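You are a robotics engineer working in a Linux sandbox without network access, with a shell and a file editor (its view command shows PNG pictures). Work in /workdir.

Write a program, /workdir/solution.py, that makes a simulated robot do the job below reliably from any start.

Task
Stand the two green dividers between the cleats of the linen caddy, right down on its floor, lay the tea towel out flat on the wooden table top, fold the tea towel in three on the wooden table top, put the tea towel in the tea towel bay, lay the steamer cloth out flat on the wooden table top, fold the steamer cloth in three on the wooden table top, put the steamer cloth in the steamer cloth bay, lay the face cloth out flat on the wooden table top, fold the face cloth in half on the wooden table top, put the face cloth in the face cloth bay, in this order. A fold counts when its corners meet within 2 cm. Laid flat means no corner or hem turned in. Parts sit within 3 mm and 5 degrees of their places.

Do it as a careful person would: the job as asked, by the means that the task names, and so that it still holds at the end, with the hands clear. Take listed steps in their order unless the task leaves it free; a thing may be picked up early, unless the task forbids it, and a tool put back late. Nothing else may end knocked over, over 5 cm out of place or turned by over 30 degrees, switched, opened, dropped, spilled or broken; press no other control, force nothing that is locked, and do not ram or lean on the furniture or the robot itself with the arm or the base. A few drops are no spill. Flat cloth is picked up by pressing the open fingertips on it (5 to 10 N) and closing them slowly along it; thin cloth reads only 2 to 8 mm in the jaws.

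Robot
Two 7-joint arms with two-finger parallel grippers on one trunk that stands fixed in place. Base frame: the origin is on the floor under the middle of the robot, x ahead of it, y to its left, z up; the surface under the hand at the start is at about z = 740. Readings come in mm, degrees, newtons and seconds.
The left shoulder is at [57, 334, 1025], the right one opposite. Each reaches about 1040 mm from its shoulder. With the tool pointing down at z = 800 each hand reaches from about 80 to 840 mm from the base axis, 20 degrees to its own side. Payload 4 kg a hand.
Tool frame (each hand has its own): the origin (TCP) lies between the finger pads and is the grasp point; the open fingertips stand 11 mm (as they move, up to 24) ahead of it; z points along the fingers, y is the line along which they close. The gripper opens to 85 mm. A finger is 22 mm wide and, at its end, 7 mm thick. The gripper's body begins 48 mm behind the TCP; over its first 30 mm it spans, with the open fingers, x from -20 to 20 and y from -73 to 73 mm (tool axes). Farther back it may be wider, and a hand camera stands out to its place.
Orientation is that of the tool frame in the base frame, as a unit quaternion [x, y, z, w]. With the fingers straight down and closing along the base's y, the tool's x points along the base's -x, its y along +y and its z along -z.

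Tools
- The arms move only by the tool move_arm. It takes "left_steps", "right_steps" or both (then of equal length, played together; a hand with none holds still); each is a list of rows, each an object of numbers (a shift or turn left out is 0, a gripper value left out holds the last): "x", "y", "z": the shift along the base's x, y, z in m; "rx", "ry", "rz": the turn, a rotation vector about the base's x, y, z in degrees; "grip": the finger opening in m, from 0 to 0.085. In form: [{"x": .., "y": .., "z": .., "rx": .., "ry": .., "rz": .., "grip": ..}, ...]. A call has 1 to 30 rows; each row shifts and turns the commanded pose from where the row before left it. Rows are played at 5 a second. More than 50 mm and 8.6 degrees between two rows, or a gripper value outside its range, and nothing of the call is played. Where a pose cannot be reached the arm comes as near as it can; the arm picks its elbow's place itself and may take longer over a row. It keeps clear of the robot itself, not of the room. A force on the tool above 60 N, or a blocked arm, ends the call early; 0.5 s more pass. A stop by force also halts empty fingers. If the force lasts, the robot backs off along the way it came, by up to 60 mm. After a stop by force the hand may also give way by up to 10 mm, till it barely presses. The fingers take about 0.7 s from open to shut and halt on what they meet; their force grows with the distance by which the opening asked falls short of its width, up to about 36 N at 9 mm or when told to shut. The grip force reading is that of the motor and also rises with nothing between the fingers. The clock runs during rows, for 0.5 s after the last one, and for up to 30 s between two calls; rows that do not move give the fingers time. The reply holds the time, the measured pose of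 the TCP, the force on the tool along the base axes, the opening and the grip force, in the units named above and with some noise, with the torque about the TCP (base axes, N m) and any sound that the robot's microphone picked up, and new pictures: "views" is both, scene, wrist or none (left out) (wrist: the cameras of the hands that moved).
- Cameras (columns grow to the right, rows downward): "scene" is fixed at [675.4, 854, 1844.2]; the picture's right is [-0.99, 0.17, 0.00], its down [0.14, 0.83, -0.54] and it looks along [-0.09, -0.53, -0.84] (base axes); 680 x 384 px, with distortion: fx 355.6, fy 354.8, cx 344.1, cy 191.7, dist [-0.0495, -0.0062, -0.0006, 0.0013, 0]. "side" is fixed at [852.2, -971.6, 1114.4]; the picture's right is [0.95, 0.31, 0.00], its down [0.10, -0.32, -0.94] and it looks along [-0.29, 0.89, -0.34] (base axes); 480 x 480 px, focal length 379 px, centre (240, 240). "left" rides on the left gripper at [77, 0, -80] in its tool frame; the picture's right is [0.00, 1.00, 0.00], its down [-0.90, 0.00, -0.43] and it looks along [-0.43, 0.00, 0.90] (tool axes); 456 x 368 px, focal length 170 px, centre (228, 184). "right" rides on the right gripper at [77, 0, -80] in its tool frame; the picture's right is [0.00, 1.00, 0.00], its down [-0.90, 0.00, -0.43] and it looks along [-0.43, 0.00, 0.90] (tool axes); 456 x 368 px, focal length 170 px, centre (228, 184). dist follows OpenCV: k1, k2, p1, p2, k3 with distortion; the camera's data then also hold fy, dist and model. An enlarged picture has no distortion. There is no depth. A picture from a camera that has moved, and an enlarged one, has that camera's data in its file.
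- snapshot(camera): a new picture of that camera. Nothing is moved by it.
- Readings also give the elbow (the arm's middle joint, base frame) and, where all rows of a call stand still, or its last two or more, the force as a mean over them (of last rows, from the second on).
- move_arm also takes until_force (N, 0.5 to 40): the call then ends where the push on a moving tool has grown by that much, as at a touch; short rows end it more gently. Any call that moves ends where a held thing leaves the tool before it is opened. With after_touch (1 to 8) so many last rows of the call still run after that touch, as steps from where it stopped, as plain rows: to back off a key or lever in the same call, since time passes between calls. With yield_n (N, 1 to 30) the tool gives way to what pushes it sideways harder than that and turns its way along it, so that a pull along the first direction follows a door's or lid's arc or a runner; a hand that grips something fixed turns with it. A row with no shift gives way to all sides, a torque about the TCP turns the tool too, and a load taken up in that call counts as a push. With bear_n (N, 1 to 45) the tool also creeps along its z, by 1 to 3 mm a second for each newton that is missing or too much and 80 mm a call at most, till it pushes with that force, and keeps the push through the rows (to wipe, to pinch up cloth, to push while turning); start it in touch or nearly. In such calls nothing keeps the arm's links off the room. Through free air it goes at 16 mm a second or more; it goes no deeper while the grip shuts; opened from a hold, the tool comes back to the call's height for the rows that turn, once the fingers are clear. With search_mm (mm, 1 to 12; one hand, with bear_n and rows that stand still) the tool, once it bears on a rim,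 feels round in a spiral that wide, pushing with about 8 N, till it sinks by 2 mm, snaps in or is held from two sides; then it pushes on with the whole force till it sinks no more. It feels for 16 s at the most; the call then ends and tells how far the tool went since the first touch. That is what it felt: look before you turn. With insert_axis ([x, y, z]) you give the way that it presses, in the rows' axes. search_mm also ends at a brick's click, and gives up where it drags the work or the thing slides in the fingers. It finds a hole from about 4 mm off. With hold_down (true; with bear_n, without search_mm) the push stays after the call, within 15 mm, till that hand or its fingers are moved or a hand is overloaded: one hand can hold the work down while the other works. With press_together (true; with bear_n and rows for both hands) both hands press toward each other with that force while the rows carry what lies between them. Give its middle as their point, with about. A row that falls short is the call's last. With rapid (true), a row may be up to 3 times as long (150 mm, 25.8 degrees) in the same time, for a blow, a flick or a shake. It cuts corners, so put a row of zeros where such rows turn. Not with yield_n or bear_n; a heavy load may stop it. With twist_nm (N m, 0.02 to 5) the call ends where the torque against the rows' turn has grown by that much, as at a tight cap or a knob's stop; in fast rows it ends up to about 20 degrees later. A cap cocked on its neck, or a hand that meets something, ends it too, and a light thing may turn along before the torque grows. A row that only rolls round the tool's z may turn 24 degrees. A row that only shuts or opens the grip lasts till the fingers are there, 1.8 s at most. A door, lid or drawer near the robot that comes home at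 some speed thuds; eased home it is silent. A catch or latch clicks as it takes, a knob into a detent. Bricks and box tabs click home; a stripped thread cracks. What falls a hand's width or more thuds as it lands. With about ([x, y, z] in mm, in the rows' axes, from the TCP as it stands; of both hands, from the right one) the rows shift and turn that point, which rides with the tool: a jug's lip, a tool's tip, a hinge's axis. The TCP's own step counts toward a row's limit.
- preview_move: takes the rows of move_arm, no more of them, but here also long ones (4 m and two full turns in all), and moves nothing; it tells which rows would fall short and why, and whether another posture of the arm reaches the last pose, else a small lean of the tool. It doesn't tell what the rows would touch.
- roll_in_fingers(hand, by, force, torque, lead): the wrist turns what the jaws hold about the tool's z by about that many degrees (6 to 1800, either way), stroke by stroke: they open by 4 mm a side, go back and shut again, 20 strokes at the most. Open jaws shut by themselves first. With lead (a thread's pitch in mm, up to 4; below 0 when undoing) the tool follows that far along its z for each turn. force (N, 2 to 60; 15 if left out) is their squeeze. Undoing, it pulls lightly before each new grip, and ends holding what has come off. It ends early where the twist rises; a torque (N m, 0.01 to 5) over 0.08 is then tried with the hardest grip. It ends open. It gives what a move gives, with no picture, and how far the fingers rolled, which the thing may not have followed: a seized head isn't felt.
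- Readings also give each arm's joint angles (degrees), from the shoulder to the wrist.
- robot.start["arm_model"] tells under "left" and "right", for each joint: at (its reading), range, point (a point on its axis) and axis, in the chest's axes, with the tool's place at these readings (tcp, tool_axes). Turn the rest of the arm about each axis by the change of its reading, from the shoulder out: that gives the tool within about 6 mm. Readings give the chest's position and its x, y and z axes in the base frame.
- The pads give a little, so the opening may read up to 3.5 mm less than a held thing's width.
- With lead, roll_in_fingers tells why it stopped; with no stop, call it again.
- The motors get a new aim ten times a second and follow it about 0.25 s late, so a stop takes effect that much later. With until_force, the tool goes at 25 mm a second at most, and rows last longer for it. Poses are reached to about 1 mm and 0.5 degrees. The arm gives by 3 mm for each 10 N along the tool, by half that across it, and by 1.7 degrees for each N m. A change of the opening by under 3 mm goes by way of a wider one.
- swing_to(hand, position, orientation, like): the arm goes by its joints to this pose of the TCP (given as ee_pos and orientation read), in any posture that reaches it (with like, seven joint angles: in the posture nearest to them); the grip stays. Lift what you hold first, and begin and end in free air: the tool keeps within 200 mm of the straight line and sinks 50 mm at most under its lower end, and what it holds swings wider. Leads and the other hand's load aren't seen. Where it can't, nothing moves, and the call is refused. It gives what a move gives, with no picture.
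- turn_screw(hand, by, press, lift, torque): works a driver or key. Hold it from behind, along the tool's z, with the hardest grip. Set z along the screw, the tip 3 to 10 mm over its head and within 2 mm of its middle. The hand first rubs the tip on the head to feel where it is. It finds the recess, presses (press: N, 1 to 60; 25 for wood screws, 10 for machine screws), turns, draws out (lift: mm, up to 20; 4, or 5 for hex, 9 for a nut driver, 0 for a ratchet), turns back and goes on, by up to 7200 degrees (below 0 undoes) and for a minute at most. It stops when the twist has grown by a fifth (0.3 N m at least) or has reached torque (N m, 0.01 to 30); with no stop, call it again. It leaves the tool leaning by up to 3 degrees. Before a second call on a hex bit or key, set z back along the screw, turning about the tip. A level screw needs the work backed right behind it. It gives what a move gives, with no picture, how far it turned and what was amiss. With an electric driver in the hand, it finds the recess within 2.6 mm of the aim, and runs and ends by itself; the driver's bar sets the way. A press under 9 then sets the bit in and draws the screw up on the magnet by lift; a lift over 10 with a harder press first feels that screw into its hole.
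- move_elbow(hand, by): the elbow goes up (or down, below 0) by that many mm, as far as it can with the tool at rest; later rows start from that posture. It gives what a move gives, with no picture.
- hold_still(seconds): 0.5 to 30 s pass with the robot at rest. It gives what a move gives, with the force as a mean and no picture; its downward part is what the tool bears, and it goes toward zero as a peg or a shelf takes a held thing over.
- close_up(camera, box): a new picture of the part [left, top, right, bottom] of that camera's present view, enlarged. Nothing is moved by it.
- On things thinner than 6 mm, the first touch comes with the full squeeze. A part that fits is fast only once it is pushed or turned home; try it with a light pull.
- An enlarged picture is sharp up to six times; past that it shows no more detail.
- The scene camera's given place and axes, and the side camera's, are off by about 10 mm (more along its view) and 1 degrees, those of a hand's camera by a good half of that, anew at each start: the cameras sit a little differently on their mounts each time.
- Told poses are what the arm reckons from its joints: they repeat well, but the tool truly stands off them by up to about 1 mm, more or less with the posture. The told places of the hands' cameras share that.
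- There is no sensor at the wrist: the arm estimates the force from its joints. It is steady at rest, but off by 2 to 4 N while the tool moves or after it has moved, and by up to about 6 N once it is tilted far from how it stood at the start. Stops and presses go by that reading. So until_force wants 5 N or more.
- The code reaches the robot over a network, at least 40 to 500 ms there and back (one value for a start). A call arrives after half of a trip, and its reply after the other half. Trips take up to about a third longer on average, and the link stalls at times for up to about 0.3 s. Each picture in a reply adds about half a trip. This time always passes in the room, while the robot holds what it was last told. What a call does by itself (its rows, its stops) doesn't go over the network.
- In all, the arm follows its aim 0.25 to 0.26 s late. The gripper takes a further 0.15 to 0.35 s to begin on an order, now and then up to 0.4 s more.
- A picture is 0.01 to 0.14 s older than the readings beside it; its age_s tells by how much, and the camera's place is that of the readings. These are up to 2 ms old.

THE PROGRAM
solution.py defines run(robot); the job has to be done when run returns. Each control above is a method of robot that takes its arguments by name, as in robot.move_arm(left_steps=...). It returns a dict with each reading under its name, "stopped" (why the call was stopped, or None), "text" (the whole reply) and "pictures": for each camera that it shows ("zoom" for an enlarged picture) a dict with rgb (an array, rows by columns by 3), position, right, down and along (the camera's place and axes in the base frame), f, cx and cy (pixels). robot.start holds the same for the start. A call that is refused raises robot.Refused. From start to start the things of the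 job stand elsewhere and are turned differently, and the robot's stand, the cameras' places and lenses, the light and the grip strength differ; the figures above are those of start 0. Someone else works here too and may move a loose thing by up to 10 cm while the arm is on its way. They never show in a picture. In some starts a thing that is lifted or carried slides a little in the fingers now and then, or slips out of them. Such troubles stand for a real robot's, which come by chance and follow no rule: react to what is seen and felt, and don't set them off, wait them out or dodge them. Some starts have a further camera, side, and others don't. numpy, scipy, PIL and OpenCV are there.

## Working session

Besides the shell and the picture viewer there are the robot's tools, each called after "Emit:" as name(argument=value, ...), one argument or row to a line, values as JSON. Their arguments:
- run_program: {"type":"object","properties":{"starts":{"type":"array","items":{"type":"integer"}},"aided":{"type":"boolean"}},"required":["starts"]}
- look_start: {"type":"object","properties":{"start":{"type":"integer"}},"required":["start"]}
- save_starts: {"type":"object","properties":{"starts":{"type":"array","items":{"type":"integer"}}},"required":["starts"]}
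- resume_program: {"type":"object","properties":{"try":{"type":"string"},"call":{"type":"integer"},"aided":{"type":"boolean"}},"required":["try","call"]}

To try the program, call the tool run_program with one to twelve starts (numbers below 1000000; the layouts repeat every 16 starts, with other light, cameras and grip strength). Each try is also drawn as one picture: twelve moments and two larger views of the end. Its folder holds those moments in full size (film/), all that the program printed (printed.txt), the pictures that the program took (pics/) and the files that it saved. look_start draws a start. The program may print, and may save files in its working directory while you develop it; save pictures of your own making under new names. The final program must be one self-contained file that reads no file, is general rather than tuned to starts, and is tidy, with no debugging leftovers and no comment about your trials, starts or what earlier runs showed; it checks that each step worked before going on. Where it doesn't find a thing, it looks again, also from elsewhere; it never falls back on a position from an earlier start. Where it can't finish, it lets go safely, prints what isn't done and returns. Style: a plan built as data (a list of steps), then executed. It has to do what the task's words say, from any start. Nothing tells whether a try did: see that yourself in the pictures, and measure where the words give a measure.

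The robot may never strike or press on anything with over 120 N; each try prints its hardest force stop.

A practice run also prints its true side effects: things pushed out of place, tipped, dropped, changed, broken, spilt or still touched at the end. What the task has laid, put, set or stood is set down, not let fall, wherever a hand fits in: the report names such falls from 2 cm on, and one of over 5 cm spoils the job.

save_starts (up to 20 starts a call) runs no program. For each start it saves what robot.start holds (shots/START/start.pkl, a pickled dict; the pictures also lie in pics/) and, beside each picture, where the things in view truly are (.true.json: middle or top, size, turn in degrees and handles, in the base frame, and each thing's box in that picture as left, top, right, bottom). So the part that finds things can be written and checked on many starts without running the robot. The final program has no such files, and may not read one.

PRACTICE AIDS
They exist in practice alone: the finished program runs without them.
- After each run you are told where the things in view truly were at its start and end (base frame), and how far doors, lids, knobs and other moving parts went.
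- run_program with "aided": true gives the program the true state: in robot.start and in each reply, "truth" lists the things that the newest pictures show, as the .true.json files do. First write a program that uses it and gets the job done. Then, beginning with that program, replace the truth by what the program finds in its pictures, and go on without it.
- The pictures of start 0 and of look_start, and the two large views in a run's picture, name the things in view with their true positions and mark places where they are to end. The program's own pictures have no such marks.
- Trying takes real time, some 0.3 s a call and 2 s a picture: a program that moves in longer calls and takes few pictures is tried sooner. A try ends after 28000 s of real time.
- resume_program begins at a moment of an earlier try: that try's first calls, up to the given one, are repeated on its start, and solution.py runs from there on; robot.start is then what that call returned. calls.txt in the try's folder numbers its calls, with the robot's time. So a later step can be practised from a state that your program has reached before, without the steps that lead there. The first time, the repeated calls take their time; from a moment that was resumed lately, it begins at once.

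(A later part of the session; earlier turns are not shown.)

```bash
cd /workdir && cat dev/p5_shape.py dev/p6_grip.py
```

```text
# ---------------------------------------------------------------- seeing cloth

# bay: where its bay lies along the caddy; overshoot: how far past its place a fold is drawn;
# leeway: how much wider than its share of the length the fold looks when its corners only just meet.
Cloth = namedtuple("Cloth", "name colour length width thickness layers bay bay_width overshoot leeway")
TEA_TOWEL = Cloth("tea towel", BLUE, 380.0, 250.0, 2.0, 3, -150.0, 165.0, 2.0, 16.5)
STEAMER_CLOTH = Cloth("steamer cloth", GREY, 250.0, 250.0, 2.0, 3, 3.5, 118.0, 10.0, 16.5)
FACE_CLOTH = Cloth("face cloth", PINK, 240.0, 240.0, 5.0, 2, 153.5, 158.0, 15.0, 14.0)
CLOTHS = (TEA_TOWEL, STEAMER_CLOTH, FACE_CLOTH)

Tip = namedtuple("Tip", "index xy inward angle")
End = namedtuple("End", "width middle")


def fabric(plan, cloth):
    """The cells of a plan that show this cloth; the tea towel's white checks are told by the blue beside them."""
    blue = morph(plan.classes == BLUE, cv2.MORPH_OPEN, 1.5 / plan.cell)
    checks = morph(blue, cv2.MORPH_DILATE, 9 / plan.cell) & np.isin(plan.classes, (BLUE, GREY))
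    mask = checks if cloth.colour == BLUE else (plan.classes == cloth.colour) & ~checks
    return morph(morph(mask, cv2.MORPH_CLOSE, 1.5 / plan.cell), cv2.MORPH_OPEN, 1 / plan.cell)


class Shape:
    """The outline of a cloth seen from above, as points a millimetre apart that run counterclockwise."""

    def __init__(self, plan, mask):
        self.plan = plan
        contour = max(cv2.findContours(np.uint8(mask), cv2.RETR_EXTERNAL, cv2.CHAIN_APPROX_NONE)[0], key=len)
        self.mask = cv2.fillPoly(np.zeros(mask.shape, np.uint8), [contour], 1) > 0
        self.area = self.mask.sum() * plan.cell ** 2
        self.centre = plan.places(self.mask).mean(0)
        ring = gaussian_filter1d(plan.xy(contour[:, 0]), 1.0, axis=0, mode="wrap")
        ring = np.vstack([ring, ring[:1]])
        run = np.r_[0, np.cumsum(np.linalg.norm(np.diff(ring, axis=0), axis=1))]
        self.outline = np.transpose([np.interp(np.arange(0, run[-1], 1.0), run, ring[:, k]) for k in (0, 1)])

    def stretch_of(self, first, last):
        return self.outline[np.arange(first, last + 1) % len(self.outline)]

    @cached_property
    def tips(self):
        """The outward bends of the outline."""
        ahead, behind = (np.roll(self.outline, shift, 0) - self.outline for shift in (-14, 14))
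        bend = np.degrees(np.arctan2(behind[:, 1] * ahead[:, 0] - behind[:, 0] * ahead[:, 1], (behind * ahead).sum(1))) % 360
        tips = []
        for k in np.flatnonzero((bend < 150) & (bend == minimum_filter1d(bend, 25, mode="wrap"))):
            sides = [self.stretch_of(k + 5, k + 20), self.stretch_of(k - 20, k - 5)[::-1]]
            ways = [unit(side[8:].mean(0) - side[:8].mean(0)) for side in sides]
            angle = (heading(ways[1]) - heading(ways[0])) % 360
            tips.append(Tip(k, self.outline[k], bearing(heading(ways[0]) + angle / 2), bend[k]))
        return tips

    @cached_property
    def frame(self):
        """The four corners, counterclockwise, at which straight lines along the outline's sides meet."""
        corners = cv2.boxPoints(cv2.minAreaRect(np.float32(self.outline))).astype(float)
        corners = corners[np.argsort([heading(corner - self.centre) for corner in corners])]
        for reach in (25, 8):
            lines = []
            for start, end in zip(corners, np.roll(corners, -1, 0)):
                way = unit(end - start)
                along, aside = ((self.outline - start) @ np.transpose([way, across(way)])).T
                side = self.outline[(np.abs(aside) < reach) & (along > 12) & (along < length(end - start) - 12)]
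                line = cv2.fitLine(np.float32(side), cv2.DIST_L1, 0, 0.01, 0.01).ravel() if len(side) > 30 else np.r_[way, start]
                lines.append(np.r_[across(line[:2]), -across(line[:2]) @ line[2:]])
            meetings = np.cross(np.roll(lines, 1, 0), lines)
            corners = meetings[:, :2] / meetings[:, 2:]
        return corners

    @cached_property
    def sides(self):
        """The length of the frame from each corner to the next."""
        return np.linalg.norm(np.roll(self.frame, -1, 0) - self.frame, axis=1)

    @cached_property
    def oblong(self):
        """The least rectangle around the outline, its long side first."""
        centre, size, angle = cv2.minAreaRect(np.float32(self.outline))
        return Box(np.array(centre), angle + 90 * (size[0] < size[1]), (max(size), min(size)))

    @cached_property
    def ends(self):
        """The width and the middle of an oblong outline near each of its ends, the narrower first."""
        along, aside = self.oblong.local(self.outline).T
        edges = {place: aside[np.abs(along - place) < 15] for place in (along.min() + 22, along.max() - 22)}
        ends = [End(np.ptp(edge), self.oblong.point((place, edge.min() + np.ptp(edge) / 2))) for place, edge in edges.items()]
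        return sorted(ends, key=lambda end: end.width)

    def ledge(self, corner, along, inward):
        """How wide a strip of a lower layer shows, in the shade of the top one, along the outline from this corner of the oblong."""
        runs, steps = np.arange(20.0, 60.0, 2.0)[:, None], np.arange(60.0)[:, None]
        rim = corner + runs * along
        rim += (self.depth(rim[:, None] + steps * inward) > 0).argmax(1)[:, None] * inward
        strips = np.array(list(itertools.product(range(6, 45), np.arange(-0.1, 0.21, 0.05))))
        widths = strips[:, :1] - strips[:, 1:] * runs.T
        light = cv2.GaussianBlur(np.log(self.plan.rgb.sum(-1) + 10.0), (0, 0), 1.0)
        inner, outer = (self.plan.sample(light, rim + (widths + side)[..., None] * inward) for side in (1.7, -1.7))
        contrast = np.median((inner - outer) * (widths > 5), 1)
        return strips[contrast.argmax(), 0] if contrast.max() > 0.11 else 0.0

    def size_errors(self, long, short):
        """How much longer each side of the frame is than that of a rectangle of this size."""
        return min((self.sides - size for size in ((long, short) * 2, (short, long) * 2)), key=length)

    def nearest_point(self, xy):
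        return self.outline[np.argmin(np.linalg.norm(self.outline - xy, axis=1))]

    def depth(self, xy):
        """How far inside the outline each place lies; below 0 outside."""
        inside, outside = (cv2.distanceTransform(np.uint8(mask), cv2.DIST_L2, 5) for mask in (self.mask, ~self.mask))
        cells = np.clip(np.int32(np.round(self.plan.cells(xy))), 0, np.array(self.mask.shape[::-1]) - 1)
        return (inside - outside)[cells[..., 1], cells[..., 0]] * self.plan.cell


def cloth_on_table(bench, plan, cloth):
    """The largest patch of this cloth in a plan, to the left of the caddy; None if there is none to speak of."""
    caddy_side = Box(bench.caddy.point((0, -300)), bench.caddy.angle, (1400, CADDY_SIZE[1] + 606))
    mask = next(blobs(fabric(plan, cloth) & ~plan.inside(caddy_side.corners())), None)
    return Shape(plan, mask) if mask is not None and mask.sum() * plan.cell ** 2 > 4000 else None


def overview(bench, place, height=470.0):
    bench.travel({"left": bench.camera_over("left", place + (45, 0), height), "right": bench.rest("right")})
    return Plan(bench.view("left"), bench.low + 4, bench.high - 4, bench.z, 2.0)


def find_cloth(bench, cloth):
    """Bring the left camera over a cloth and give its shape."""
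    lookouts = [bench.caddy.point(p) for p in ((40, 560), (100, 760), (150, 330), (-100, 400))]
    place = bench.places.get(cloth, lookouts[0])
    for _ in range(8):
        shape = cloth_on_table(bench, overview(bench, place), cloth)
        if shape is None and not lookouts:
            break
        if shape is None:
            place = lookouts.pop(0)
            continue
        low, high = np.maximum(shape.outline.min(0) - 45, bench.low + 4), np.minimum(shape.outline.max(0) + 45, bench.high - 4)
        if length((low + high) / 2 - place) < 75:
            view = bench.view("left", np.insert(Box((low + high) / 2, 0.0, high - low).corners(), 2, bench.z, 1))
            shape = cloth_on_table(bench, Plan(view, low, high, bench.z + cloth.thickness, 0.8), cloth)
            if shape:
                bench.places[cloth] = shape.centre
                return shape
        place = (low + high) / 2
    raise Trouble("the %s is not to be found on the table" % cloth.name)


def bay_of(bench, cloth):
    return Box(bench.caddy.point((cloth.bay, 0)), bench.caddy.angle, (cloth.bay_width, DIVIDER_TOP[0] + 2))


def cloth_in_bay(plan, cloth, bay):
    """The shape of this cloth in the plan of a bay, without the shaded wood and the dim mirror images beside it; None if it is not there."""
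    sure = (plan.classes == cloth.colour) & plan.inside(bay.corners(-3))
    if not sure.any():
        return None
    blue = cv2.GaussianBlur(plan.rgb[..., 2], (0, 0), 1.0)
    likely = morph(morph(sure, cv2.MORPH_CLOSE, 8) | (blue > 0.85 * np.median(blue[sure])), cv2.MORPH_DILATE, 1)
    masks = itertools.islice(blobs(morph(fabric(plan, cloth) & likely, cv2.MORPH_OPEN, 7.5 / plan.cell)), 4)
    mask = max(masks, key=lambda mask: (mask & sure).sum(), default=None)
    return Shape(plan, mask) if mask is not None and mask.sum() * plan.cell ** 2 > 6000 else None


def look_into(bench, cloth, bay):
    """Bring the right camera over a bay and give the shape of what shows of the cloth there, if any."""
    bench.travel({"left": bench.rest("left"), "right": bench.camera_over("right", bay.point((0, 30)), 360, bay.angle + 90, 2)})
    frame, z = bay.corners(45), bench.z + CADDY_FLOOR + cloth.layers * cloth.thickness
    view = bench.view("right", np.insert(frame, 2, z, 1))
    return cloth_in_bay(Plan(view, frame.min(0), frame.max(0), z, 0.8), cloth, bay)


def has_moved(bench, cloth, shape, hand, rise):
    """Whether the camera of a hand that hovers over a cloth sees it elsewhere; rise is how high the cloth may stand."""
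    view = bench.view(hand)
    plan = Plan(view, np.maximum(view.eye[:2] - 190, bench.low + 6), np.minimum(view.eye[:2] + 190, bench.high - 6), shape.plan.z, 2.0)
    wrong = 0
    for mask, sign in ((plan.classes == WOOD, 1), (fabric(plan, cloth) & ~plan.inside(bench.caddy.corners(60)), -1)):
        places = plan.places(mask)
        leeway = 8 + rise * np.linalg.norm(places - view.eye[:2], axis=1) / (view.eye[2] - bench.z - rise)
        wrong += (sign * shape.depth(places) > leeway).sum() * plan.cell ** 2
    return wrong > 500


# ---------------------------------------------------------------- holding cloth

Hold = namedtuple("Hold", "xy inward floor", defaults=(0.0,))
Bite = namedtuple("Bite", "opening tilt swivel crosswise force", defaults=(False, 9.0))
Station = namedtuple("Station", "xy z turn span", defaults=(0.0, None))
SPLAYS = (0.0, 7.0, 14.0, 22.0)


class Touch(namedtuple("Touch", "pose drift")):
    """Shut fingertips on the table; the hand moves by drift for each millimetre that they open."""

    def opened(self, opening):
        """The pose in which the lower fingertip touches the table at this opening; the fingers swing on links."""
        slope = abs(self.pose.rot.apply([0, 1, 0])[2])
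        reach = math.sqrt(57 ** 2 - (opening / 2 - 6) ** 2) - 56.7
        return Pose(self.pose.pos + at(self.drift * opening, (opening / 2 + 7) * slope + reach), self.pose.rot, float(opening))


class Finger:
    """One hand's part in a grip. The outer fingertip comes down on the hold and gathers the cloth toward the inner one."""

    def __init__(self, bench, hand, hold, yaw, bite, middle, splay):
        self.bench, self.hand, self.hold, self.yaw, self.bite = bench, hand, hold, yaw, bite
        way = bearing(yaw if bite.crosswise else yaw + 90)
        self.inward = way * np.sign(way @ hold.inward)
        self.place = hold.xy + bite.opening * self.inward
        self.offset = self.place - middle
        self.pitch = -math.copysign(splay, bearing(yaw) @ self.offset)
        touches = (Touch(pivoted(pose, tips_of(pose), at(across(self.inward), 0), -bite.tilt), -0.5 * self.inward)
                   for pose in bench.stances(hand, at(self.place, bench.z + hold.floor), yaw, level=True, pitch=self.pitch))
        self.touch = next((touch for touch in touches if bench.arms.slack(hand, touch.opened(bite.opening)) > 0), None)
        self.poses = []

    def fits(self, shape):
        """Whether both fingertips come down on the table, clear of the caddy and of other cloths."""
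        if self.touch is None or self.hold.floor > 0:
            return self.touch is not None
        places = self.place + (np.outer((-0.5, 0, 0.5), bearing(self.yaw + 90)) + self.touch.drift) * (self.bite.opening + 4)
        other = (shape.plan.sample(np.isin(shape.plan.classes, (BLUE, PINK, GREY)), places[None])[0] > 0.5) & (shape.depth(places) < -5)
        return not other.any() and all(self.bench.on_table(xy, 24) for xy in places)

    def carrying(self, station):
        offset = self.offset if station.span is None else unit(self.offset) * station.span / 2
        place = (self.hand, at(station.xy + turned(offset, station.turn), self.bench.z + station.z), self.yaw + station.turn)
        return station.z < 10 and self.bench.stance(*place, level=True, pitch=self.pitch) or self.bench.stance(*place, pitch=self.pitch)

    def strain(self, route):
        """Plan the poses for a route and give a cost for leaning and twisting the hand; None if the wrist cannot follow."""
        wide = self.touch.opened(self.bite.opening)
        self.poses = [raised(wide, 60), wide, self.touch.opened(0), *map(self.carrying, route)]
        if any(pose is None for pose in self.poses):
            return None
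        turns = [0, 0, 0] + [station.turn for station in route]
        twist = max(abs(self.yaw + turn - self.bench.arms.azimuth(self.hand, pose.pos)) for turn, pose in zip(turns, self.poses))
        first, last = (math.degrees(slant(pose.rot)) for pose in (wide, self.poses[-1]))
        return None if twist > 150 else 1.5 * first + 0.6 * last + 300 * abs(self.poses[-1].rot.apply([0, 1, 0])[2]) + 0.1 * twist

    @cached_property
    def sweep(self):
        return self.bench.arms.sweep(self.hand, self.poses)


def finger_options(bench, shape, hand, hold, bite, middle, route, splay):
    """The ways in which a hand can take a hold and follow a route, as (cost, finger)."""
    options, azimuth = [], bench.arms.azimuth(hand, hold.xy)
    swivels = {share * bite.swivel for share in (0, 0.5, -0.5, 1, -1)}
    for swivel, side in itertools.product(swivels, (0, 180) if bite.crosswise else (90, -90)):
        yaw = azimuth + wrap(heading(hold.inward) + swivel + side - azimuth)
        if abs(yaw + route[-1].turn - bench.arms.azimuth(hand, route[-1].xy)) < 170:
            finger = Finger(bench, hand, hold, yaw, bite, middle, splay)
            if finger.fits(shape) and (strain := finger.strain(route)) is not None:
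                options.append((strain + 0.8 * abs(swivel), finger))
    return options


def middle_of(holds, bite):
    """The point between the hands once they have shut on these holds."""
    return np.mean([hold.xy + bite.opening * hold.inward for hold in holds], 0)


def choose_grip(bench, shape, holds, bite, routes=None):
    """The easiest way to take these holds and follow one of the (cost, stations) routes; two hands lean apart if they must."""
    if any(bench.misses_near(hold.xy, 15) > 3 for hold in holds):
        return None
    middle = middle_of(holds, bite)
    routes = routes or [(0, [Station(middle, 50)])]
    resting = {hand: bench.arms.body(hand, bench.rest(hand))[None] for hand in HANDS}
    for splay in SPLAYS[:1] if len(holds) == 1 else SPLAYS:
        grips = []
        for (route_cost, route), hands in itertools.product(routes, itertools.permutations(HANDS, len(holds))):
            leftward = (holds[0].xy - holds[-1].xy) * (1 if hands[0] == "left" else -1)
            if all(turned(unit(leftward), turn)[1] > -0.4 for turn in [0] + [station.turn for station in route]):
                options = [finger_options(bench, shape, hand, hold, bite, middle, route, splay) for hand, hold in zip(hands, holds)]
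                grips += [Grip(bench, fingers, route, route_cost + sum(costs)) for costs, fingers in (zip(*c) for c in itertools.product(*options))]
        for grip in sorted(grips, key=lambda grip: grip.cost):
            if room(*(grip.fingers[hand].sweep if hand in grip.fingers else resting[hand] for hand in HANDS)) > 8:
                return grip
        if not grips:
            break
    return None


class Grip:
    """One or two hands that pinch a cloth and take it along a route."""

    def __init__(self, bench, fingers, route, cost):
        self.bench, self.arms, self.route, self.cost = bench, bench.arms, route, cost
        self.fingers = {finger.hand: finger for finger in fingers}
        self.touches = {finger.hand: finger.touch for finger in fingers}
        self.bite = fingers[0].bite

    def hover(self, opening):
        goals = {hand: self.bench.within_reach(hand, raised(touch.opened(opening), 60, opening)) for hand, touch in self.touches.items()}
        try:
            self.bench.travel({hand: self.bench.rest(hand) for hand in HANDS} | goals)
        except Trouble:
            self.bench.misses += 2 * [finger.hold.xy for finger in self.fingers.values()]
            raise

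    def stroke(self, openings, height, force, drag=(0.0, 0.0)):
        """Press the fingertips on the cloth, slide them through these openings, then drag the cloth by so much."""
        arms = self.arms
        arms.move({hand: raised(touch.opened(openings[0]), height) for hand, touch in self.touches.items()}, 120)
        arms.press(self.touches, force)
        paths = {hand: [Pose(arms.aim[hand].pos + touch.opened(opening).pos - touch.opened(openings[0]).pos + (k / 50, 0, 0), None, opening)
                        for k, opening in enumerate(openings[1:], 1)] for hand, touch in self.touches.items()}
        arms.move({hand: path + [shifted(path[-1], at(drag, 0))] for hand, path in paths.items()}, 50, bear_n=force)

    def take(self, cloth, shape, rise, least=0.0):
        """Pinch the cloth, unless it has been moved; lets go again if a hand comes up empty or holds less than the least."""
        self.hover(self.bite.opening)
        if length(shape.centre - self.bench.doubted) > 4 and any(has_moved(self.bench, cloth, shape, hand, rise) for hand in self.fingers):
            self.bench.doubted = shape.centre
            raise Trouble("the %s has been moved" % cloth.name)
        self.stroke([*np.arange(self.bite.opening, 3.9, -5.0), 0.0, 0.0], 2 + 1.5 * cloth.thickness, self.bite.force)
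        for _ in range(2):
            slack = [hand for hand in self.fingers if self.arms.holds(hand) and self.arms.state[hand + "_finger_force"] < 20]
            if slack:
                self.arms.move({hand: [Pose(grip=max(self.arms.opening(hand) + 1.5, 3.5)), Pose(grip=0.0)] for hand in slack})
        self.arms.move({hand: raised(self.arms.aim[hand], 12) for hand in self.fingers}, 60)
        missed = [finger.hold.xy for hand, finger in self.fingers.items() if not self.arms.holds(hand) or self.arms.opening(hand) < least]
        self.bench.misses = self.bench.misses + missed if missed else []
        if missed:
            self.unpinch(cloth)
            raise Trouble("the fingers missed the %s" % cloth.name)

    def reseat(self, most):
        """Let down and shut afresh the hands that read more than this, as they do with a crease wedged between the fingers."""
        arms = self.arms
        wedged = [hand for hand in self.fingers if arms.opening(hand) > most]
        if wedged:
            arms.move({hand: [raised(arms.aim[hand], -5), Pose(grip=arms.opening(hand) + 3.5), Pose(grip=0.0)] for hand in wedged}, 60)

    def span(self):
        return length(np.subtract(*(tips_of(self.arms.measured(hand)) for hand in self.fingers)))

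    def paths(self, stations):
        paths = {hand: [f.carrying(station) for station in stations] for hand, f in self.fingers.items()}
        return None if any(pose is None for path in paths.values() for pose in path) else paths

    def carry(self, stations, speed):
        """Go through the stations; if that fails or a hand loses its hold, put the cloth down on the table."""
        paths = self.paths(stations)
        if not (paths and self.arms.move(paths, speed) and all(map(self.arms.holds, self.fingers))):
            self.put_down()
            raise Undone("the cloth could not be carried: %s" % (self.arms.state["stopped"] or "it slipped or was out of reach"))

    def stretch(self, station, most):
        """Draw the hands apart till the cloth is taut between them; gives the span that leaves it so."""
        paths = self.paths([station._replace(span=most)])
        if paths and most > self.span() and not self.arms.move(paths, 16, until_force=6):
            return self.span() - 5
        return self.span()

    def put_down(self):
        """Lower whatever is held to the middle of the table, the hands staying as they are to each other."""
        tips = np.mean([tips_of(self.arms.aim[hand]) for hand in self.fingers], 0)
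        goal = work_area(self.bench).centre - (60, 0)
        for height in (max(tips[2], self.bench.z + 150), self.bench.z + 12):
            paths = {}
            for hand in self.fingers:
                now = self.arms.aim[hand]
                others = np.mean([tips_of(self.arms.aim[h]) for h in self.fingers], 0)
                place = at(goal + (tips_of(now) - others)[:2], height)
                paths[hand] = self.bench.stance(hand, place, yaw_of(now)) or Pose(place - TIP * now.rot.apply(UP), now.rot)
            self.arms.move(paths, 200)
        self.let_go()

    def unpinch(self, cloth, turn=0.0, drag=(0.0, 0.0)):
        """Undo the pinch where the hands are now, turned by so much: the fingers open on the table and draw the crease flat."""
        for hand, finger in self.fingers.items():
            now = self.arms.aim[hand]
            self.touches[hand] = Touch(raised(now, self.bench.z + finger.hold.floor - tips_of(now)[2]), -0.5 * turned(finger.inward, turn))
        self.stroke(np.arange(0, self.bite.opening + 13, 6.0), 2 + cloth.thickness, 6, drag)
        self.withdraw()

    def withdraw(self):
        self.arms.move({hand: self.bench.within_reach(hand, raised(self.arms.aim[hand], 70)) for hand in self.fingers})

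    def let_go(self, way=(0.0, 0.0)):
        """Open the fingers, easing the pinched edge over along this way, and lift the hands clear."""
        now = {hand: self.arms.aim[hand] for hand in self.fingers}
        self.arms.move({hand: [Pose(grip=22.0), shifted(pose, at(way, 1)), shifted(pose, at(way, 70))] for hand, pose in now.items()}, 120)

    def smooth_down(self, way):
        """Open the fingers a little, ease the pinched edge over along this way, press it flat and lift the hands clear."""
        arms, easing, leaving = self.arms, {}, {}
        for hand in self.fingers:
            now = arms.aim[hand]
            leaning = self.bench.within_reach(hand, pivoted(now, tips_of(now), at(across(unit(way)), 0), -14))
            easing[hand] = [Pose(grip=2 * arms.opening(hand) + 8), Pose(), Pose(), shifted(between(now, leaning, 0.5), at(0.3 * way, 9)),
                            shifted(leaning, at(way, 10)), shifted(leaning, at(way, 3))]
            leaving[hand] = [shifted(leaning, at(way, 9)), shifted(leaning, at(0.55 * way, 12))._replace(grip=30.0), Pose(), Pose(),
                             shifted(now, at(0.3 * way, 70))]
        arms.move(easing, 60)
        arms.move({hand: [Pose()] * 8 for hand in easing}, bear_n=6)
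        arms.move(leaving, 120)


def work_area(bench):
    """The stretch of table beside the caddy that both hands reach."""
    near, right = max(bench.low[0] + 36, 335.0), bench.caddy.corners()[:, 1].max() + 60
    return Box(np.array([near + 210, right + 135]), 0.0, (420.0, 270.0))
```

```bash
cd /workdir && head -c 29000 dev/p7_cloth.py
```

```text
# ---------------------------------------------------------------- laying out, folding and stowing

Lay = namedtuple("Lay", "centre held wide", defaults=(False,))
Fault = namedtuple("Fault", "depth xy inward pointed")
Slip = namedtuple("Slip", "hold shift")
AHEAD = np.array([1.0, 0.0])
CREASE_SHIFT, MENDABLE, MOST_SLIP = 2.0, 36.0, 16.0
CORNER_DEPTH, SWEEP = 13.0, 3.0
ARC = ((0.08, 0.2), (0.25, 0.38), (0.5, 0.45), (0.75, 0.38), (0.92, 0.2), (1, 0))


def descent(end, way, hang, turn, floor=0.0, drag=30.0):
    """Stations that let a cloth hanging this long down while drawing it out along a way, the fingers stopping at end."""
    return [Station(end - way * (hang + drag) * back, floor + z, turn)
            for back, z in ((1, hang + 14), (0.9, hang - 10), (0.65, 0.66 * hang), (0.15, 0.13 * hang + 4), (0, 8))]


def ascent(middle, top):
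    """Stations that lift a cloth from where it was pinched and bring it to the top station."""
    return [Station(middle, min(90, 0.5 * top.z)),
            Station(middle + 0.15 * (top.xy - middle), 0.8 * top.z, top.turn / 3),
            Station(middle + 0.6 * (top.xy - middle), top.z, top.turn * 2 / 3), top]


def hang_routes(middle, body, lays):
    """Routes that lift a cloth whose body lies this way from the fingers and lay it by one of the (cost, end, way, hang) lays."""
    routes = []
    for cost, end, way, hang in lays:
        shortest = wrap(heading(-way) - heading(body))
        for turn in (shortest, shortest - math.copysign(360, shortest)):
            if abs(turn) < 215:
                down = descent(end, way, hang, turn, drag=45.0)[:-1] + [Station(end, 24, turn), Station(end - SWEEP * way, 8, turn)]
                routes.append((cost + 0.1 * abs(turn), ascent(middle, down[0]) + down))
    return routes


def cornerness(bench, tip):
    """How likely a tip of the outline is a corner that the fingers can get."""
    return math.exp(-((tip.angle - 92) / 18) ** 2) - 0.4 * max(bench.misses_near(tip.xy, 60) - 1, 0)


def held_tips(bench, cloth, shape):
    """For each tip of the outline, whether the last lay held the cloth there."""
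    lay = bench.last_lay.get(cloth)
    in_place = lay is not None and length(shape.centre - lay.centre) < 130
    return [in_place and min(length(tip.xy - xy) for xy in lay.held) < 45 for tip in shape.tips]


def corner_opening(cloth):
    """The opening of the fingers that raises a ridge in a corner; stiffer cloth needs more."""
    return 29 + 4 * cloth.thickness


def corner_holds(bench, cloth, tips):
    """The holds and the bite that raise a ridge across these tips; a wider bite where the fingers have come up empty."""
    misses = min(max(bench.misses_near(tip.xy, 60) for tip in tips), 3)
    holds = [Hold(tip.xy + tip.inward * CORNER_DEPTH, tip.inward) for tip in tips]
    return holds, Bite(corner_opening(cloth) * (1 + misses / 6), 0.0, 24)


def inset(cloth):
    """How far from its corner a cloth is held."""
    return CORNER_DEPTH + corner_opening(cloth)


def firm_hold(cloth):
    """The least opening that a hold on two plies reads; a single ply slips out."""
    return 0.65 * cloth.thickness


def diagonal(cloth):
    """How far the cloth hangs below fingers that hold one corner."""
    return math.hypot(cloth.length, cloth.width) - inset(cloth)


def hem_candidates(bench, cloth, shape, stuck):
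    """Pairs of tips by which the cloth is likely to fall open, as (score, first, second), the best first."""
    held, pairs = held_tips(bench, cloth, shape), []
    wide = any(held) and bench.last_lay[cloth].wide
    for (i, a), (j, b) in itertools.permutations(enumerate(shape.tips), 2):
        chord, run = length(b.xy - a.xy), (b.index - a.index) % len(shape.outline)
        if 140 < chord < max(cloth.length + 10, 295) and run < min(1.9 * chord, len(shape.outline) / 2):
            inward = across(unit(b.xy - a.xy))
            bulge = ((a.xy - shape.stretch_of(a.index, a.index + run)) @ inward).max() / chord
            behind = ((shape.outline - a.xy) @ inward).max() / cloth.length
            whole = max(math.exp(-((run - side) / 25) ** 2) for side in (cloth.width, cloth.length))
            score = 2.1 * (cornerness(bench, a) + cornerness(bench, b)) + 1.6 * whole + 3 * behind + 1.5 * min(chord / cloth.width, 1)
            score -= 4.2 * bulge + 2 * (run / chord - 1) + (chord > cloth.length + 8)
            score -= 2 * (held[i] and held[j]) + (2 if stuck else 0.3) * (held[i] + held[j])
            score += (4.5 if stuck else 2.8) * (wide and held[i] != held[j])
            pairs.append((score, i, j))
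    return sorted(pairs, reverse=True)


def lay_down(bench, cloth, grip, stations, hang):
    """Draw the hanging cloth out along the stations, undo the pinch, and note where the held tips are."""
    grip.carry(stations, 200)
    end, way = stations[-1], unit(stations[-1].xy - stations[0].xy)
    drag = (SWEEP + 8) * way
    held = [tips_of(bench.arms.aim[hand])[:2] - inset(cloth) * turned(finger.inward, end.turn) + drag for hand, finger in grip.fingers.items()]
    grip.unpinch(cloth, end.turn, drag)
    bench.places[cloth] = end.xy - way * (hang / 2 - 20)
    bench.last_lay[cloth] = Lay(bench.places[cloth], held, (end.span or 0) > cloth.width + 40)


def lane(bench, cloth):
    """The lay that draws a cloth out along the work area by one tip."""
    return 0, work_area(bench).point((diagonal(cloth) / 2 + 6, 0)), AHEAD, diagonal(cloth)


def hem_lays(bench, cloth, margin):
    """The lays that draw a cloth out along the work area, held this far from a hem."""
    area, hang = work_area(bench), cloth.length - margin
    near = area.point((-0.15 * area.size[0] - 0.35 * cloth.length, 0))
    return [(0, near + (margin + 14) * AHEAD, -AHEAD, hang), (10, near + hang * AHEAD, AHEAD, hang)]


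def hang_by_tip(bench, cloth, shape, lays=None):
    """Lift the cloth by its likeliest corner and draw it out; its lowest point, a corner, trails."""
    scores = [100 * cornerness(bench, tip) + 0.5 * length(tip.xy - shape.centre) - 90 * held
              for tip, held in zip(shape.tips, held_tips(bench, cloth, shape))]
    best, grip = -math.inf, None
    for k in np.argsort(scores)[::-1]:
        if scores[k] > best:
            (hold,), bite = corner_holds(bench, cloth, [shape.tips[k]])
            routes = [(cost + abs(skew) / 2, route) for skew in (0, 40, -40)
                      for cost, route in hang_routes(middle_of([hold], bite), turned(hold.inward, skew), lays or [lane(bench, cloth)])]
            option = choose_grip(bench, shape, [hold], bite, routes)
            if option and scores[k] - option.cost > best:
                best, grip = scores[k] - option.cost, option
    if grip is None:
        bench.misses = []
        raise Trouble("no tip of the %s is in reach" % cloth.name)
    grip.take(cloth, shape, 45, firm_hold(cloth))
    grip.carry(grip.route[:4], 250)
    lay_down(bench, cloth, grip, grip.route[4:], diagonal(cloth))
    return True


def hang_by_hem(bench, cloth, shape):
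    """Lift the cloth by two tips, draw the edge between them taut and lay the cloth out; False if no such edge is in reach."""
    history, margin = bench.history[cloth], 0.7 * inset(cloth)
    stuck = bool(history) and shape.area < 1.06 * history[-1][1].area and not is_spread(shape, cloth, 30)
    best, grip = 2.0, None
    for score, i, j in hem_candidates(bench, cloth, shape, stuck)[:5]:
        if score > best + 0.4:
            holds, bite = corner_holds(bench, cloth, [shape.tips[i], shape.tips[j]])
            routes = hang_routes(middle_of(holds, bite), across(unit(holds[1].xy - holds[0].xy)), hem_lays(bench, cloth, margin))
            option = choose_grip(bench, shape, holds, bite, routes)
            if option and score - option.cost / 120 > best:
                best, grip = score - option.cost / 120, option
    if grip is None:
        return False
    grip.take(cloth, shape, 35, firm_hold(cloth))
    grip.carry(grip.route[:4], 250)
    span = grip.stretch(grip.route[3], cloth.length - 2 * margin + 25)
    aside = np.array([0.0, max(span + 2 * margin + 10 - work_area(bench).size[1], 0) / 2])
    down = [station._replace(xy=station.xy + aside, span=span) for station in grip.route[4:]]
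    lay_down(bench, cloth, grip, down if grip.paths(down) else grip.route[4:], cloth.length - margin)
    return True


def turned_in(shape, leeway=0.0):
    """The corners and hems at which the outline falls short of its frame, the deepest first; a corner that is only drawn in stays pointed."""
    faults = []
    for k, corner in enumerate(shape.frame):
        way, back = (unit(shape.frame[(k + step) % 4] - corner) for step in (1, -1))
        inward = unit(way + back)
        depth = ((shape.outline - corner) @ inward).min()
        pointed = any(tip.angle < 115 and length(tip.xy - corner) < 1.5 * depth + 12 for tip in shape.tips)
        if depth > (12 if pointed else 7) + leeway:
            faults.append(Fault(depth, corner, inward, pointed))
        side = corner + np.outer(np.arange(35, shape.sides[k] - 35, 5), way)
        if len(side) and (depths := -shape.depth(side)).max() > 10 + leeway:
            faults.append(Fault(depths.max(), side[depths.argmax()], across(way), False))
    return sorted(faults, key=lambda fault: -fault.depth)


def is_spread(shape, cloth, leeway):
    return np.abs(shape.size_errors(cloth.length, cloth.width)).max() < leeway and shape.area > (1 - leeway / 200) * cloth.length * cloth.width


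def is_flat(shape, cloth, leeway=0.0):
    """Whether the outline is as large as the cloth with its hems, and no corner or hem is turned in."""
    long, short = np.array([cloth.length, cloth.width]) + 1.5 * cloth.thickness
    whole = np.abs(shape.size_errors(long, short)).max() < 13 + leeway and shape.area > (0.962 - leeway / 300) * long * short
    return whole and not turned_in(shape, leeway)


def stroke_out(bench, cloth, shape, fault):
    """Pin the cloth with one finger and stroke what is turned up outward with the other."""
    grip = choose_grip(bench, shape, [Hold(fault.xy - 6 * fault.inward, fault.inward)], Bite(min(2 * fault.depth + 26, 84.0), -1.5, 20))
    if grip:
        grip.hover(0.0)
        grip.stroke(np.linspace(0, grip.bite.opening, round(grip.bite.opening / 6)), 1 + cloth.thickness, 6)
        grip.withdraw()
    return bool(grip)


def pinch_out(bench, cloth, shape, fault):
    """Pinch a ridge into a curled corner, which straightens it, and draw that flat again."""
    hold, bite = Hold(fault.xy + 9 * fault.inward, fault.inward), Bite(38.0, 0.0, 12, crosswise=True, force=7.0)
    grip = fault.pointed and fault.depth < 18 and choose_grip(bench, shape, [hold], bite)
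    if grip:
        grip.take(cloth, shape, 15)
        grip.unpinch(cloth)
    return bool(grip)


def mend(bench, cloth, shape, tried, leeway):
    """Work on a fault of a cloth that is spread out, in a way not yet tried there in vain; False if there is none."""
    faults = turned_in(shape)
    if is_spread(shape, cloth, leeway) and faults and faults[0].depth < MENDABLE and len(tried) < 8:
        for remedy, fault in itertools.product((stroke_out, pinch_out), faults):
            here = [(used, old.depth) for used, old in tried if length(fault.xy - old.xy) < 45]
            promising = remedy not in [used for used, _ in here] or fault.depth < min(depth for _, depth in here) - 3
            if promising and remedy(bench, cloth, shape, fault):
                tried.append((remedy, fault))
                return True
    return False


def turn_over(bench, cloth, shape):
    """Lay a spread cloth on its other face, so that what is tucked under comes up; the hem it is held by stays turned for now."""
    fault, bite, grips = turned_in(shape)[0], Bite(corner_opening(cloth), 0.0, 0), []
    strip = CORNER_DEPTH + bite.opening / 2
    for k in np.flatnonzero(shape.sides < cloth.width + 30):
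        a, b = np.roll(shape.frame, -k, 0)[:2]
        along = unit(b - a)
        if (fault.xy - a) @ across(along) > 60:
            holds = [Hold(corner + side * 18 * along + CORNER_DEPTH * across(along), across(along)) for corner, side in ((a, 1), (b, -1))]
            lays = [(cost, end + strip * way, way, hang) for cost, end, way, hang in hem_lays(bench, cloth, inset(cloth))]
            grips.append(choose_grip(bench, shape, holds, bite, hang_routes(middle_of(holds, bite), -across(along), lays)))
    grip = min(filter(None, grips), key=lambda grip: grip.cost, default=None)
    if grip is None:
        return False
    grip.take(cloth, shape, 15)
    grip.carry(grip.route, 200)
    way, held = unit(grip.route[-1].xy - grip.route[4].xy), [tips_of(bench.arms.aim[hand])[:2] for hand in HANDS]
    bench.places[cloth] = grip.route[-1].xy - way * (cloth.length - strip) / 2
    bench.last_lay[cloth] = Lay(bench.places[cloth], held)
    grip.let_go(4 * way)
    return True


def next_moves(cloth, shape, history):
    """The ways to go on with a cloth that is not flat, the most promising first; history holds the last (move, shape before it)."""
    moves, areas = [move for move, _ in history], [before.area for _, before in history] + [shape.area]
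    faults = is_spread(shape, cloth, 20) and turned_in(shape)
    relaid = moves[-1:] == [hang_by_hem] and is_spread(history[-1][1], cloth, 20)
    if faults and turn_over not in moves[-2:] and (relaid or faults[0].depth < MENDABLE):
        return turn_over, hang_by_hem, hang_by_tip
    stalled = moves[-4:] == [hang_by_hem] * 4 and max(areas[-3:]) < 1.04 * max(areas[-5:-3]) and not is_spread(shape, cloth, 30)
    return (hang_by_tip,) if stalled else (hang_by_hem, hang_by_tip)


def take_out(bench, cloth):
    """Lift a cloth that lies badly in its bay, or in one that is still empty, back onto the table."""
    down = descent(*lane(bench, cloth)[1:], 0.0)
    for bay in [bay_of(bench, owner) for owner in CLOTHS[CLOTHS.index(cloth):]]:
        shape, way = look_into(bench, cloth, bay), across(bearing(bay.angle))
        spots = bay.point([(aside * (bay.size[0] / 2 - 35), along) for aside in (-1, 0, 1) for along in range(-90, 91, 10)])
        for depth, spot in sorted(zip(shape.depth(spots), spots), key=lambda pair: -pair[0]) if shape else ():
            route = [Station(spot, down[0].z)] + down
            grip = depth > 5 and choose_grip(bench, shape, [Hold(spot - 22 * way, way, CADDY_FLOOR)], Bite(44.0, 0.0, 0), [(0, route)])
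            if grip:
                bench.doubted = shape.centre
                grip.take(cloth, shape, 20)
                grip.carry(route, 200)
                return grip.let_go()


def make_room(bench, cloth):
    """Have this cloth on the table, and move the others out of the work area, each to the freest lane."""
    area = work_area(bench)
    for _ in range(5):
        plan = overview(bench, bench.caddy.point((40, 560)), 500)
        shapes = {c: shape for c in CLOTHS[CLOTHS.index(cloth):] if (shape := cloth_on_table(bench, plan, c))}
        bench.places.update({c: shape.centre for c, shape in shapes.items()})
        in_the_way = [c for c in shapes if c is not cloth and area.holds(plan.places(shapes[c].mask), 20).sum() * plan.cell ** 2 > 800]
        if not in_the_way:
            return None if cloth in shapes else take_out(bench, cloth)
        other, lays = in_the_way[0], []
        taken = sum(shape.mask for c, shape in shapes.items() if c is not other)
        for y in np.arange(bench.high[1] - 110, area.centre[1] + 270, -30):
            end = np.array([bench.low[0] + 70 + diagonal(other), y])
            track = end - np.array([(0, 0), (0.7, 0.36), (1, 0), (0.7, -0.36)]) * diagonal(other)
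            lays.append(((taken * plan.inside(track)).sum() * plan.cell ** 2 / 100, end, AHEAD, diagonal(other)))
        hang_by_tip(bench, other, find_cloth(bench, other), sorted(lays, key=lambda lay: lay[0])[:2])
    raise Trouble("there is no room on the table")


def lay_flat(bench, cloth):
    """Hang and draw out the cloth, by one tip or by a hem, and mend it, till it lies flat where it can be folded."""
    make_room(bench, cloth)
    tried, history = [], bench.history.setdefault(cloth, [])
    while bench.has_time():
        shape = find_cloth(bench, cloth)
        if is_flat(shape, cloth) and folding_grip(bench, cloth, shape):
            history.clear()
            return
        if not mend(bench, cloth, shape, tried, 50 if history and history[-1][0] is turn_over else 20):
            move = next(move for move in next_moves(cloth, shape, history) if move(bench, cloth, shape))
            history.append((move, shape))
            tried.clear()
    raise Trouble("the %s would not lie flat" % cloth.name)


def folding_grip(bench, cloth, shape):
    """The easiest grip that folds a flat cloth so that it can then be stowed, with the way it draws; None if there is none."""
    bite, grips = Bite(36.0 + 2 * cloth.thickness, 0.0, 0), []
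    for k in range(4):
        a, b, c, d = np.roll(shape.frame, -k, 0)
        way, run = unit(c + d - a - b), length(c + d - a - b) / 2
        if run > cloth.length - 30:
            aside, ridge, width = 14 * unit(b - a), bite.opening / 2, run / cloth.layers + 6
            holds = [Hold(start + (end - start) / cloth.layers + side * aside - (ridge + CREASE_SHIFT) * way, way) for start, end, side in ((a, d, 1), (b, c, -1))]
            middle = middle_of(holds, bite)
            if cloth.layers == 3:
                travel = (c + d) / 2 + (cloth.overshoot - ridge) * way - middle
                route = [Station(middle + share * travel, 8 + rise * length(travel)) for share, rise in ARC]
                edge = d - width * way, c - width * way
            else:
                end = middle + way * (run / 2 - 2 * ridge + cloth.overshoot)
                route = [Station(middle - ridge * way, run / 4)] + descent(end, way, run / 2 - ridge, 0.0, cloth.thickness, 45.0)
                edge = c + (cloth.overshoot - ridge) * way, d + (cloth.overshoot - ridge) * way
            grip = choose_grip(bench, shape, holds, bite, [(0, route)])
            later = grip and stowing_grip(bench, cloth, shape, *edge, width)
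            if later:
                grips.append((grip.cost + later.cost, k, grip, way))
    return min(grips)[2:] if grips else None


def fold(bench, cloth):
    """Pinch a crease across the cloth and draw it over: from a third to the far hem, or from the middle till both halves trail."""
    shape = find_cloth(bench, cloth)
    choice = is_flat(shape, cloth, 3) and folding_grip(bench, cloth, shape)
    if not choice:
        raise Undone("the %s no longer lies flat within reach" % cloth.name)
    grip, way = choice
    grip.take(cloth, shape, 8)
    bench.leading_edges[cloth] = -way if cloth.layers == 3 else way
    grip.carry(grip.route, 120)
    grip.let_go(0.43 * grip.bite.opening * way)
    bench.places[cloth] = grip.route[-1].xy - way * cloth.length / cloth.layers / 2
    shape = find_cloth(bench, cloth)
    if not is_folded(shape, cloth) or length(slip_of(shape, cloth, bench.leading_edges[cloth]).shift) > MOST_SLIP:
        raise Undone("the corners of the %s do not meet" % cloth.name)


def is_folded(shape, cloth, leeway=0.0):
    """Whether the outline is no wider or longer than a fold whose corners meet, and none of its corners is turned up."""
    narrow = all(-15 - leeway < end.width - cloth.length / cloth.layers < cloth.leeway + leeway for end in shape.ends)
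    square = abs(shape.oblong.size[0] - cloth.width - 11) < 15 + leeway
    return narrow and square and all(fault.depth < 18 + leeway for fault in turned_in(shape))


def stowing_grip(bench, cloth, shape, a, b, width):
    """The grip that takes a folded cloth by its edge from a to b and draws it over a wall into its bay, so that all layers trail."""
    along, bay = unit(b - a), bay_of(bench, cloth)
    holds = [Hold(corner + side * 25 * along - 8 * across(along), across(along)) for corner, side in ((a, 1), (b, -1))]
    bite = Bite(46.0, 2.5, 0, force=8.0) if cloth.layers == 3 else Bite(46.0, 8.0, 0, force=7.0)
    middle, hang, routes = middle_of(holds, bite), width - 30, []
    top = CADDY_FLOOR + DIVIDER_HEIGHT
    for side in (-1, 1):
        way = side * bearing(bay.angle)
        turn, wall = wrap(heading(-way) - heading(across(along))), bay.centre - way * cloth.bay_width / 2
        up = [Station(middle + across(along) * hang * share, z, turn * turning)
              for share, z, turning in ((0.15, 0.6 * hang, 0), (0.45, top + hang + 30, 0), (0.45, top + hang + 30, 0.5))]
        down = [Station(wall + way * run, z, turn) for run, z in ((-26, top + hang + 30), (-26, top + hang - 20), (0.45 * hang, top + 0.5 * hang),
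                                                                  (0.9 * hang, CADDY_FLOOR + 0.35 * hang), ((cloth.bay_width - width) / 2 + hang + 3, CADDY_FLOOR + 9))]
        routes.append((0.3 * abs(turn), up + down))
    return choose_grip(bench, shape, holds, bite, routes)


def slip_of(shape, cloth, way):
    """The hold at which the top layer of a fold lies farthest off, and the shift that puts it right; way points to the leading edge."""
    if cloth.layers == 3:
        narrow, wide = shape.ends
        excess = max(wide.width - cloth.length / 3, 0)
        return Slip(Hold(wide.middle + (excess + 22 - wide.width / 2) * way, unit(narrow.middle - wide.middle), CADDY_FLOOR), -excess * way)
    along, (long, short) = bearing(shape.oblong.angle), shape.oblong.size
    inward = across(along) * np.sign(across(along) @ way)
    corners = {side: shape.oblong.centre + (side * long * along - short * inward) / 2 for side in (-1, 1)}
    aside = sum(side * shape.ledge(corner, inward, -side * along) for side, corner in corners.items()) * along
    slips = [Slip(Hold(corner - 36 * side * along + 24 * inward, inward, CADDY_FLOOR), aside - shape.ledge(corner, -side * along, inward) * inward)
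             for side, corner in corners.items()]
    return max(slips, key=lambda slip: length(slip.shift))


def square_up(bench, cloth, shape, way):
    """Right a top layer that has slid in its bay: a thin one is drawn back, a thick one pinned and stroked out; False if there is no need."""
    hold, shift = slip_of(shape, cloth, way)
    openings, drag = ([60.0, 60.0], shift + 2 * unit(shift)) if cloth.layers == 3 else (np.linspace(42, 72, 6), (0.0, 0.0))
    grip = length(shift) > 11.5 and choose_grip(bench, shape, [hold], Bite(openings[-1], 0.0, 0))
    if grip:
        grip.hover(openings[0])
        grip.stroke(openings, 1 + cloth.layers * cloth.thickness, 6, drag)
        grip.withdraw()
    return bool(grip)


def stow(bench, cloth):
    """Pinch all layers at the edge where the top one would else fall open, carry the cloth hanging and lay it into its bay."""
    bench.search_caddy(SEATED_DIVIDERS)
    shape = find_cloth(bench, cloth)
    edge = np.argmax((shape.frame + np.roll(shape.frame, -1, 0)) @ bench.leading_edges[cloth])
    grip = is_folded(shape, cloth, 3) and stowing_grip(bench, cloth, shape, *np.roll(shape.frame, -edge, 0)[:2], shape.sides.min())
    if not grip:
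        raise Undone("the %s no longer lies folded within reach" % cloth.name)
    grip.take(cloth, shape, 22)
    grip.reseat(2.6 * cloth.thickness)
    grip.carry(grip.route[:4], 150)
    grip.carry(grip.route[4:], 80)
    bay, way = bay_of(bench, cloth), unit(grip.route[-1].xy - grip.route[-2].xy)
    grip.smooth_down((26 - 2 * cloth.thickness) * way)
    shape = look_into(bench, cloth, bay)
    for _ in range(cloth.layers):
        if not (shape and is_folded(shape, cloth, 22) and square_up(bench, cloth, shape, way)):
            break
        shape = look_into(bench, cloth, bay)
    inside = shape and bay.holds(shape.outline, (10, 2)).all()
    if not (inside and is_folded(shape, cloth) and length(slip_of(shape, cloth, way).shift) < MOST_SLIP):
        raise Undone("the %s does not lie folded in its bay" % cloth.name)
```

```bash
cd /workdir && tail -c +29001 dev/p7_cloth.py
```

```text
(no output)
```

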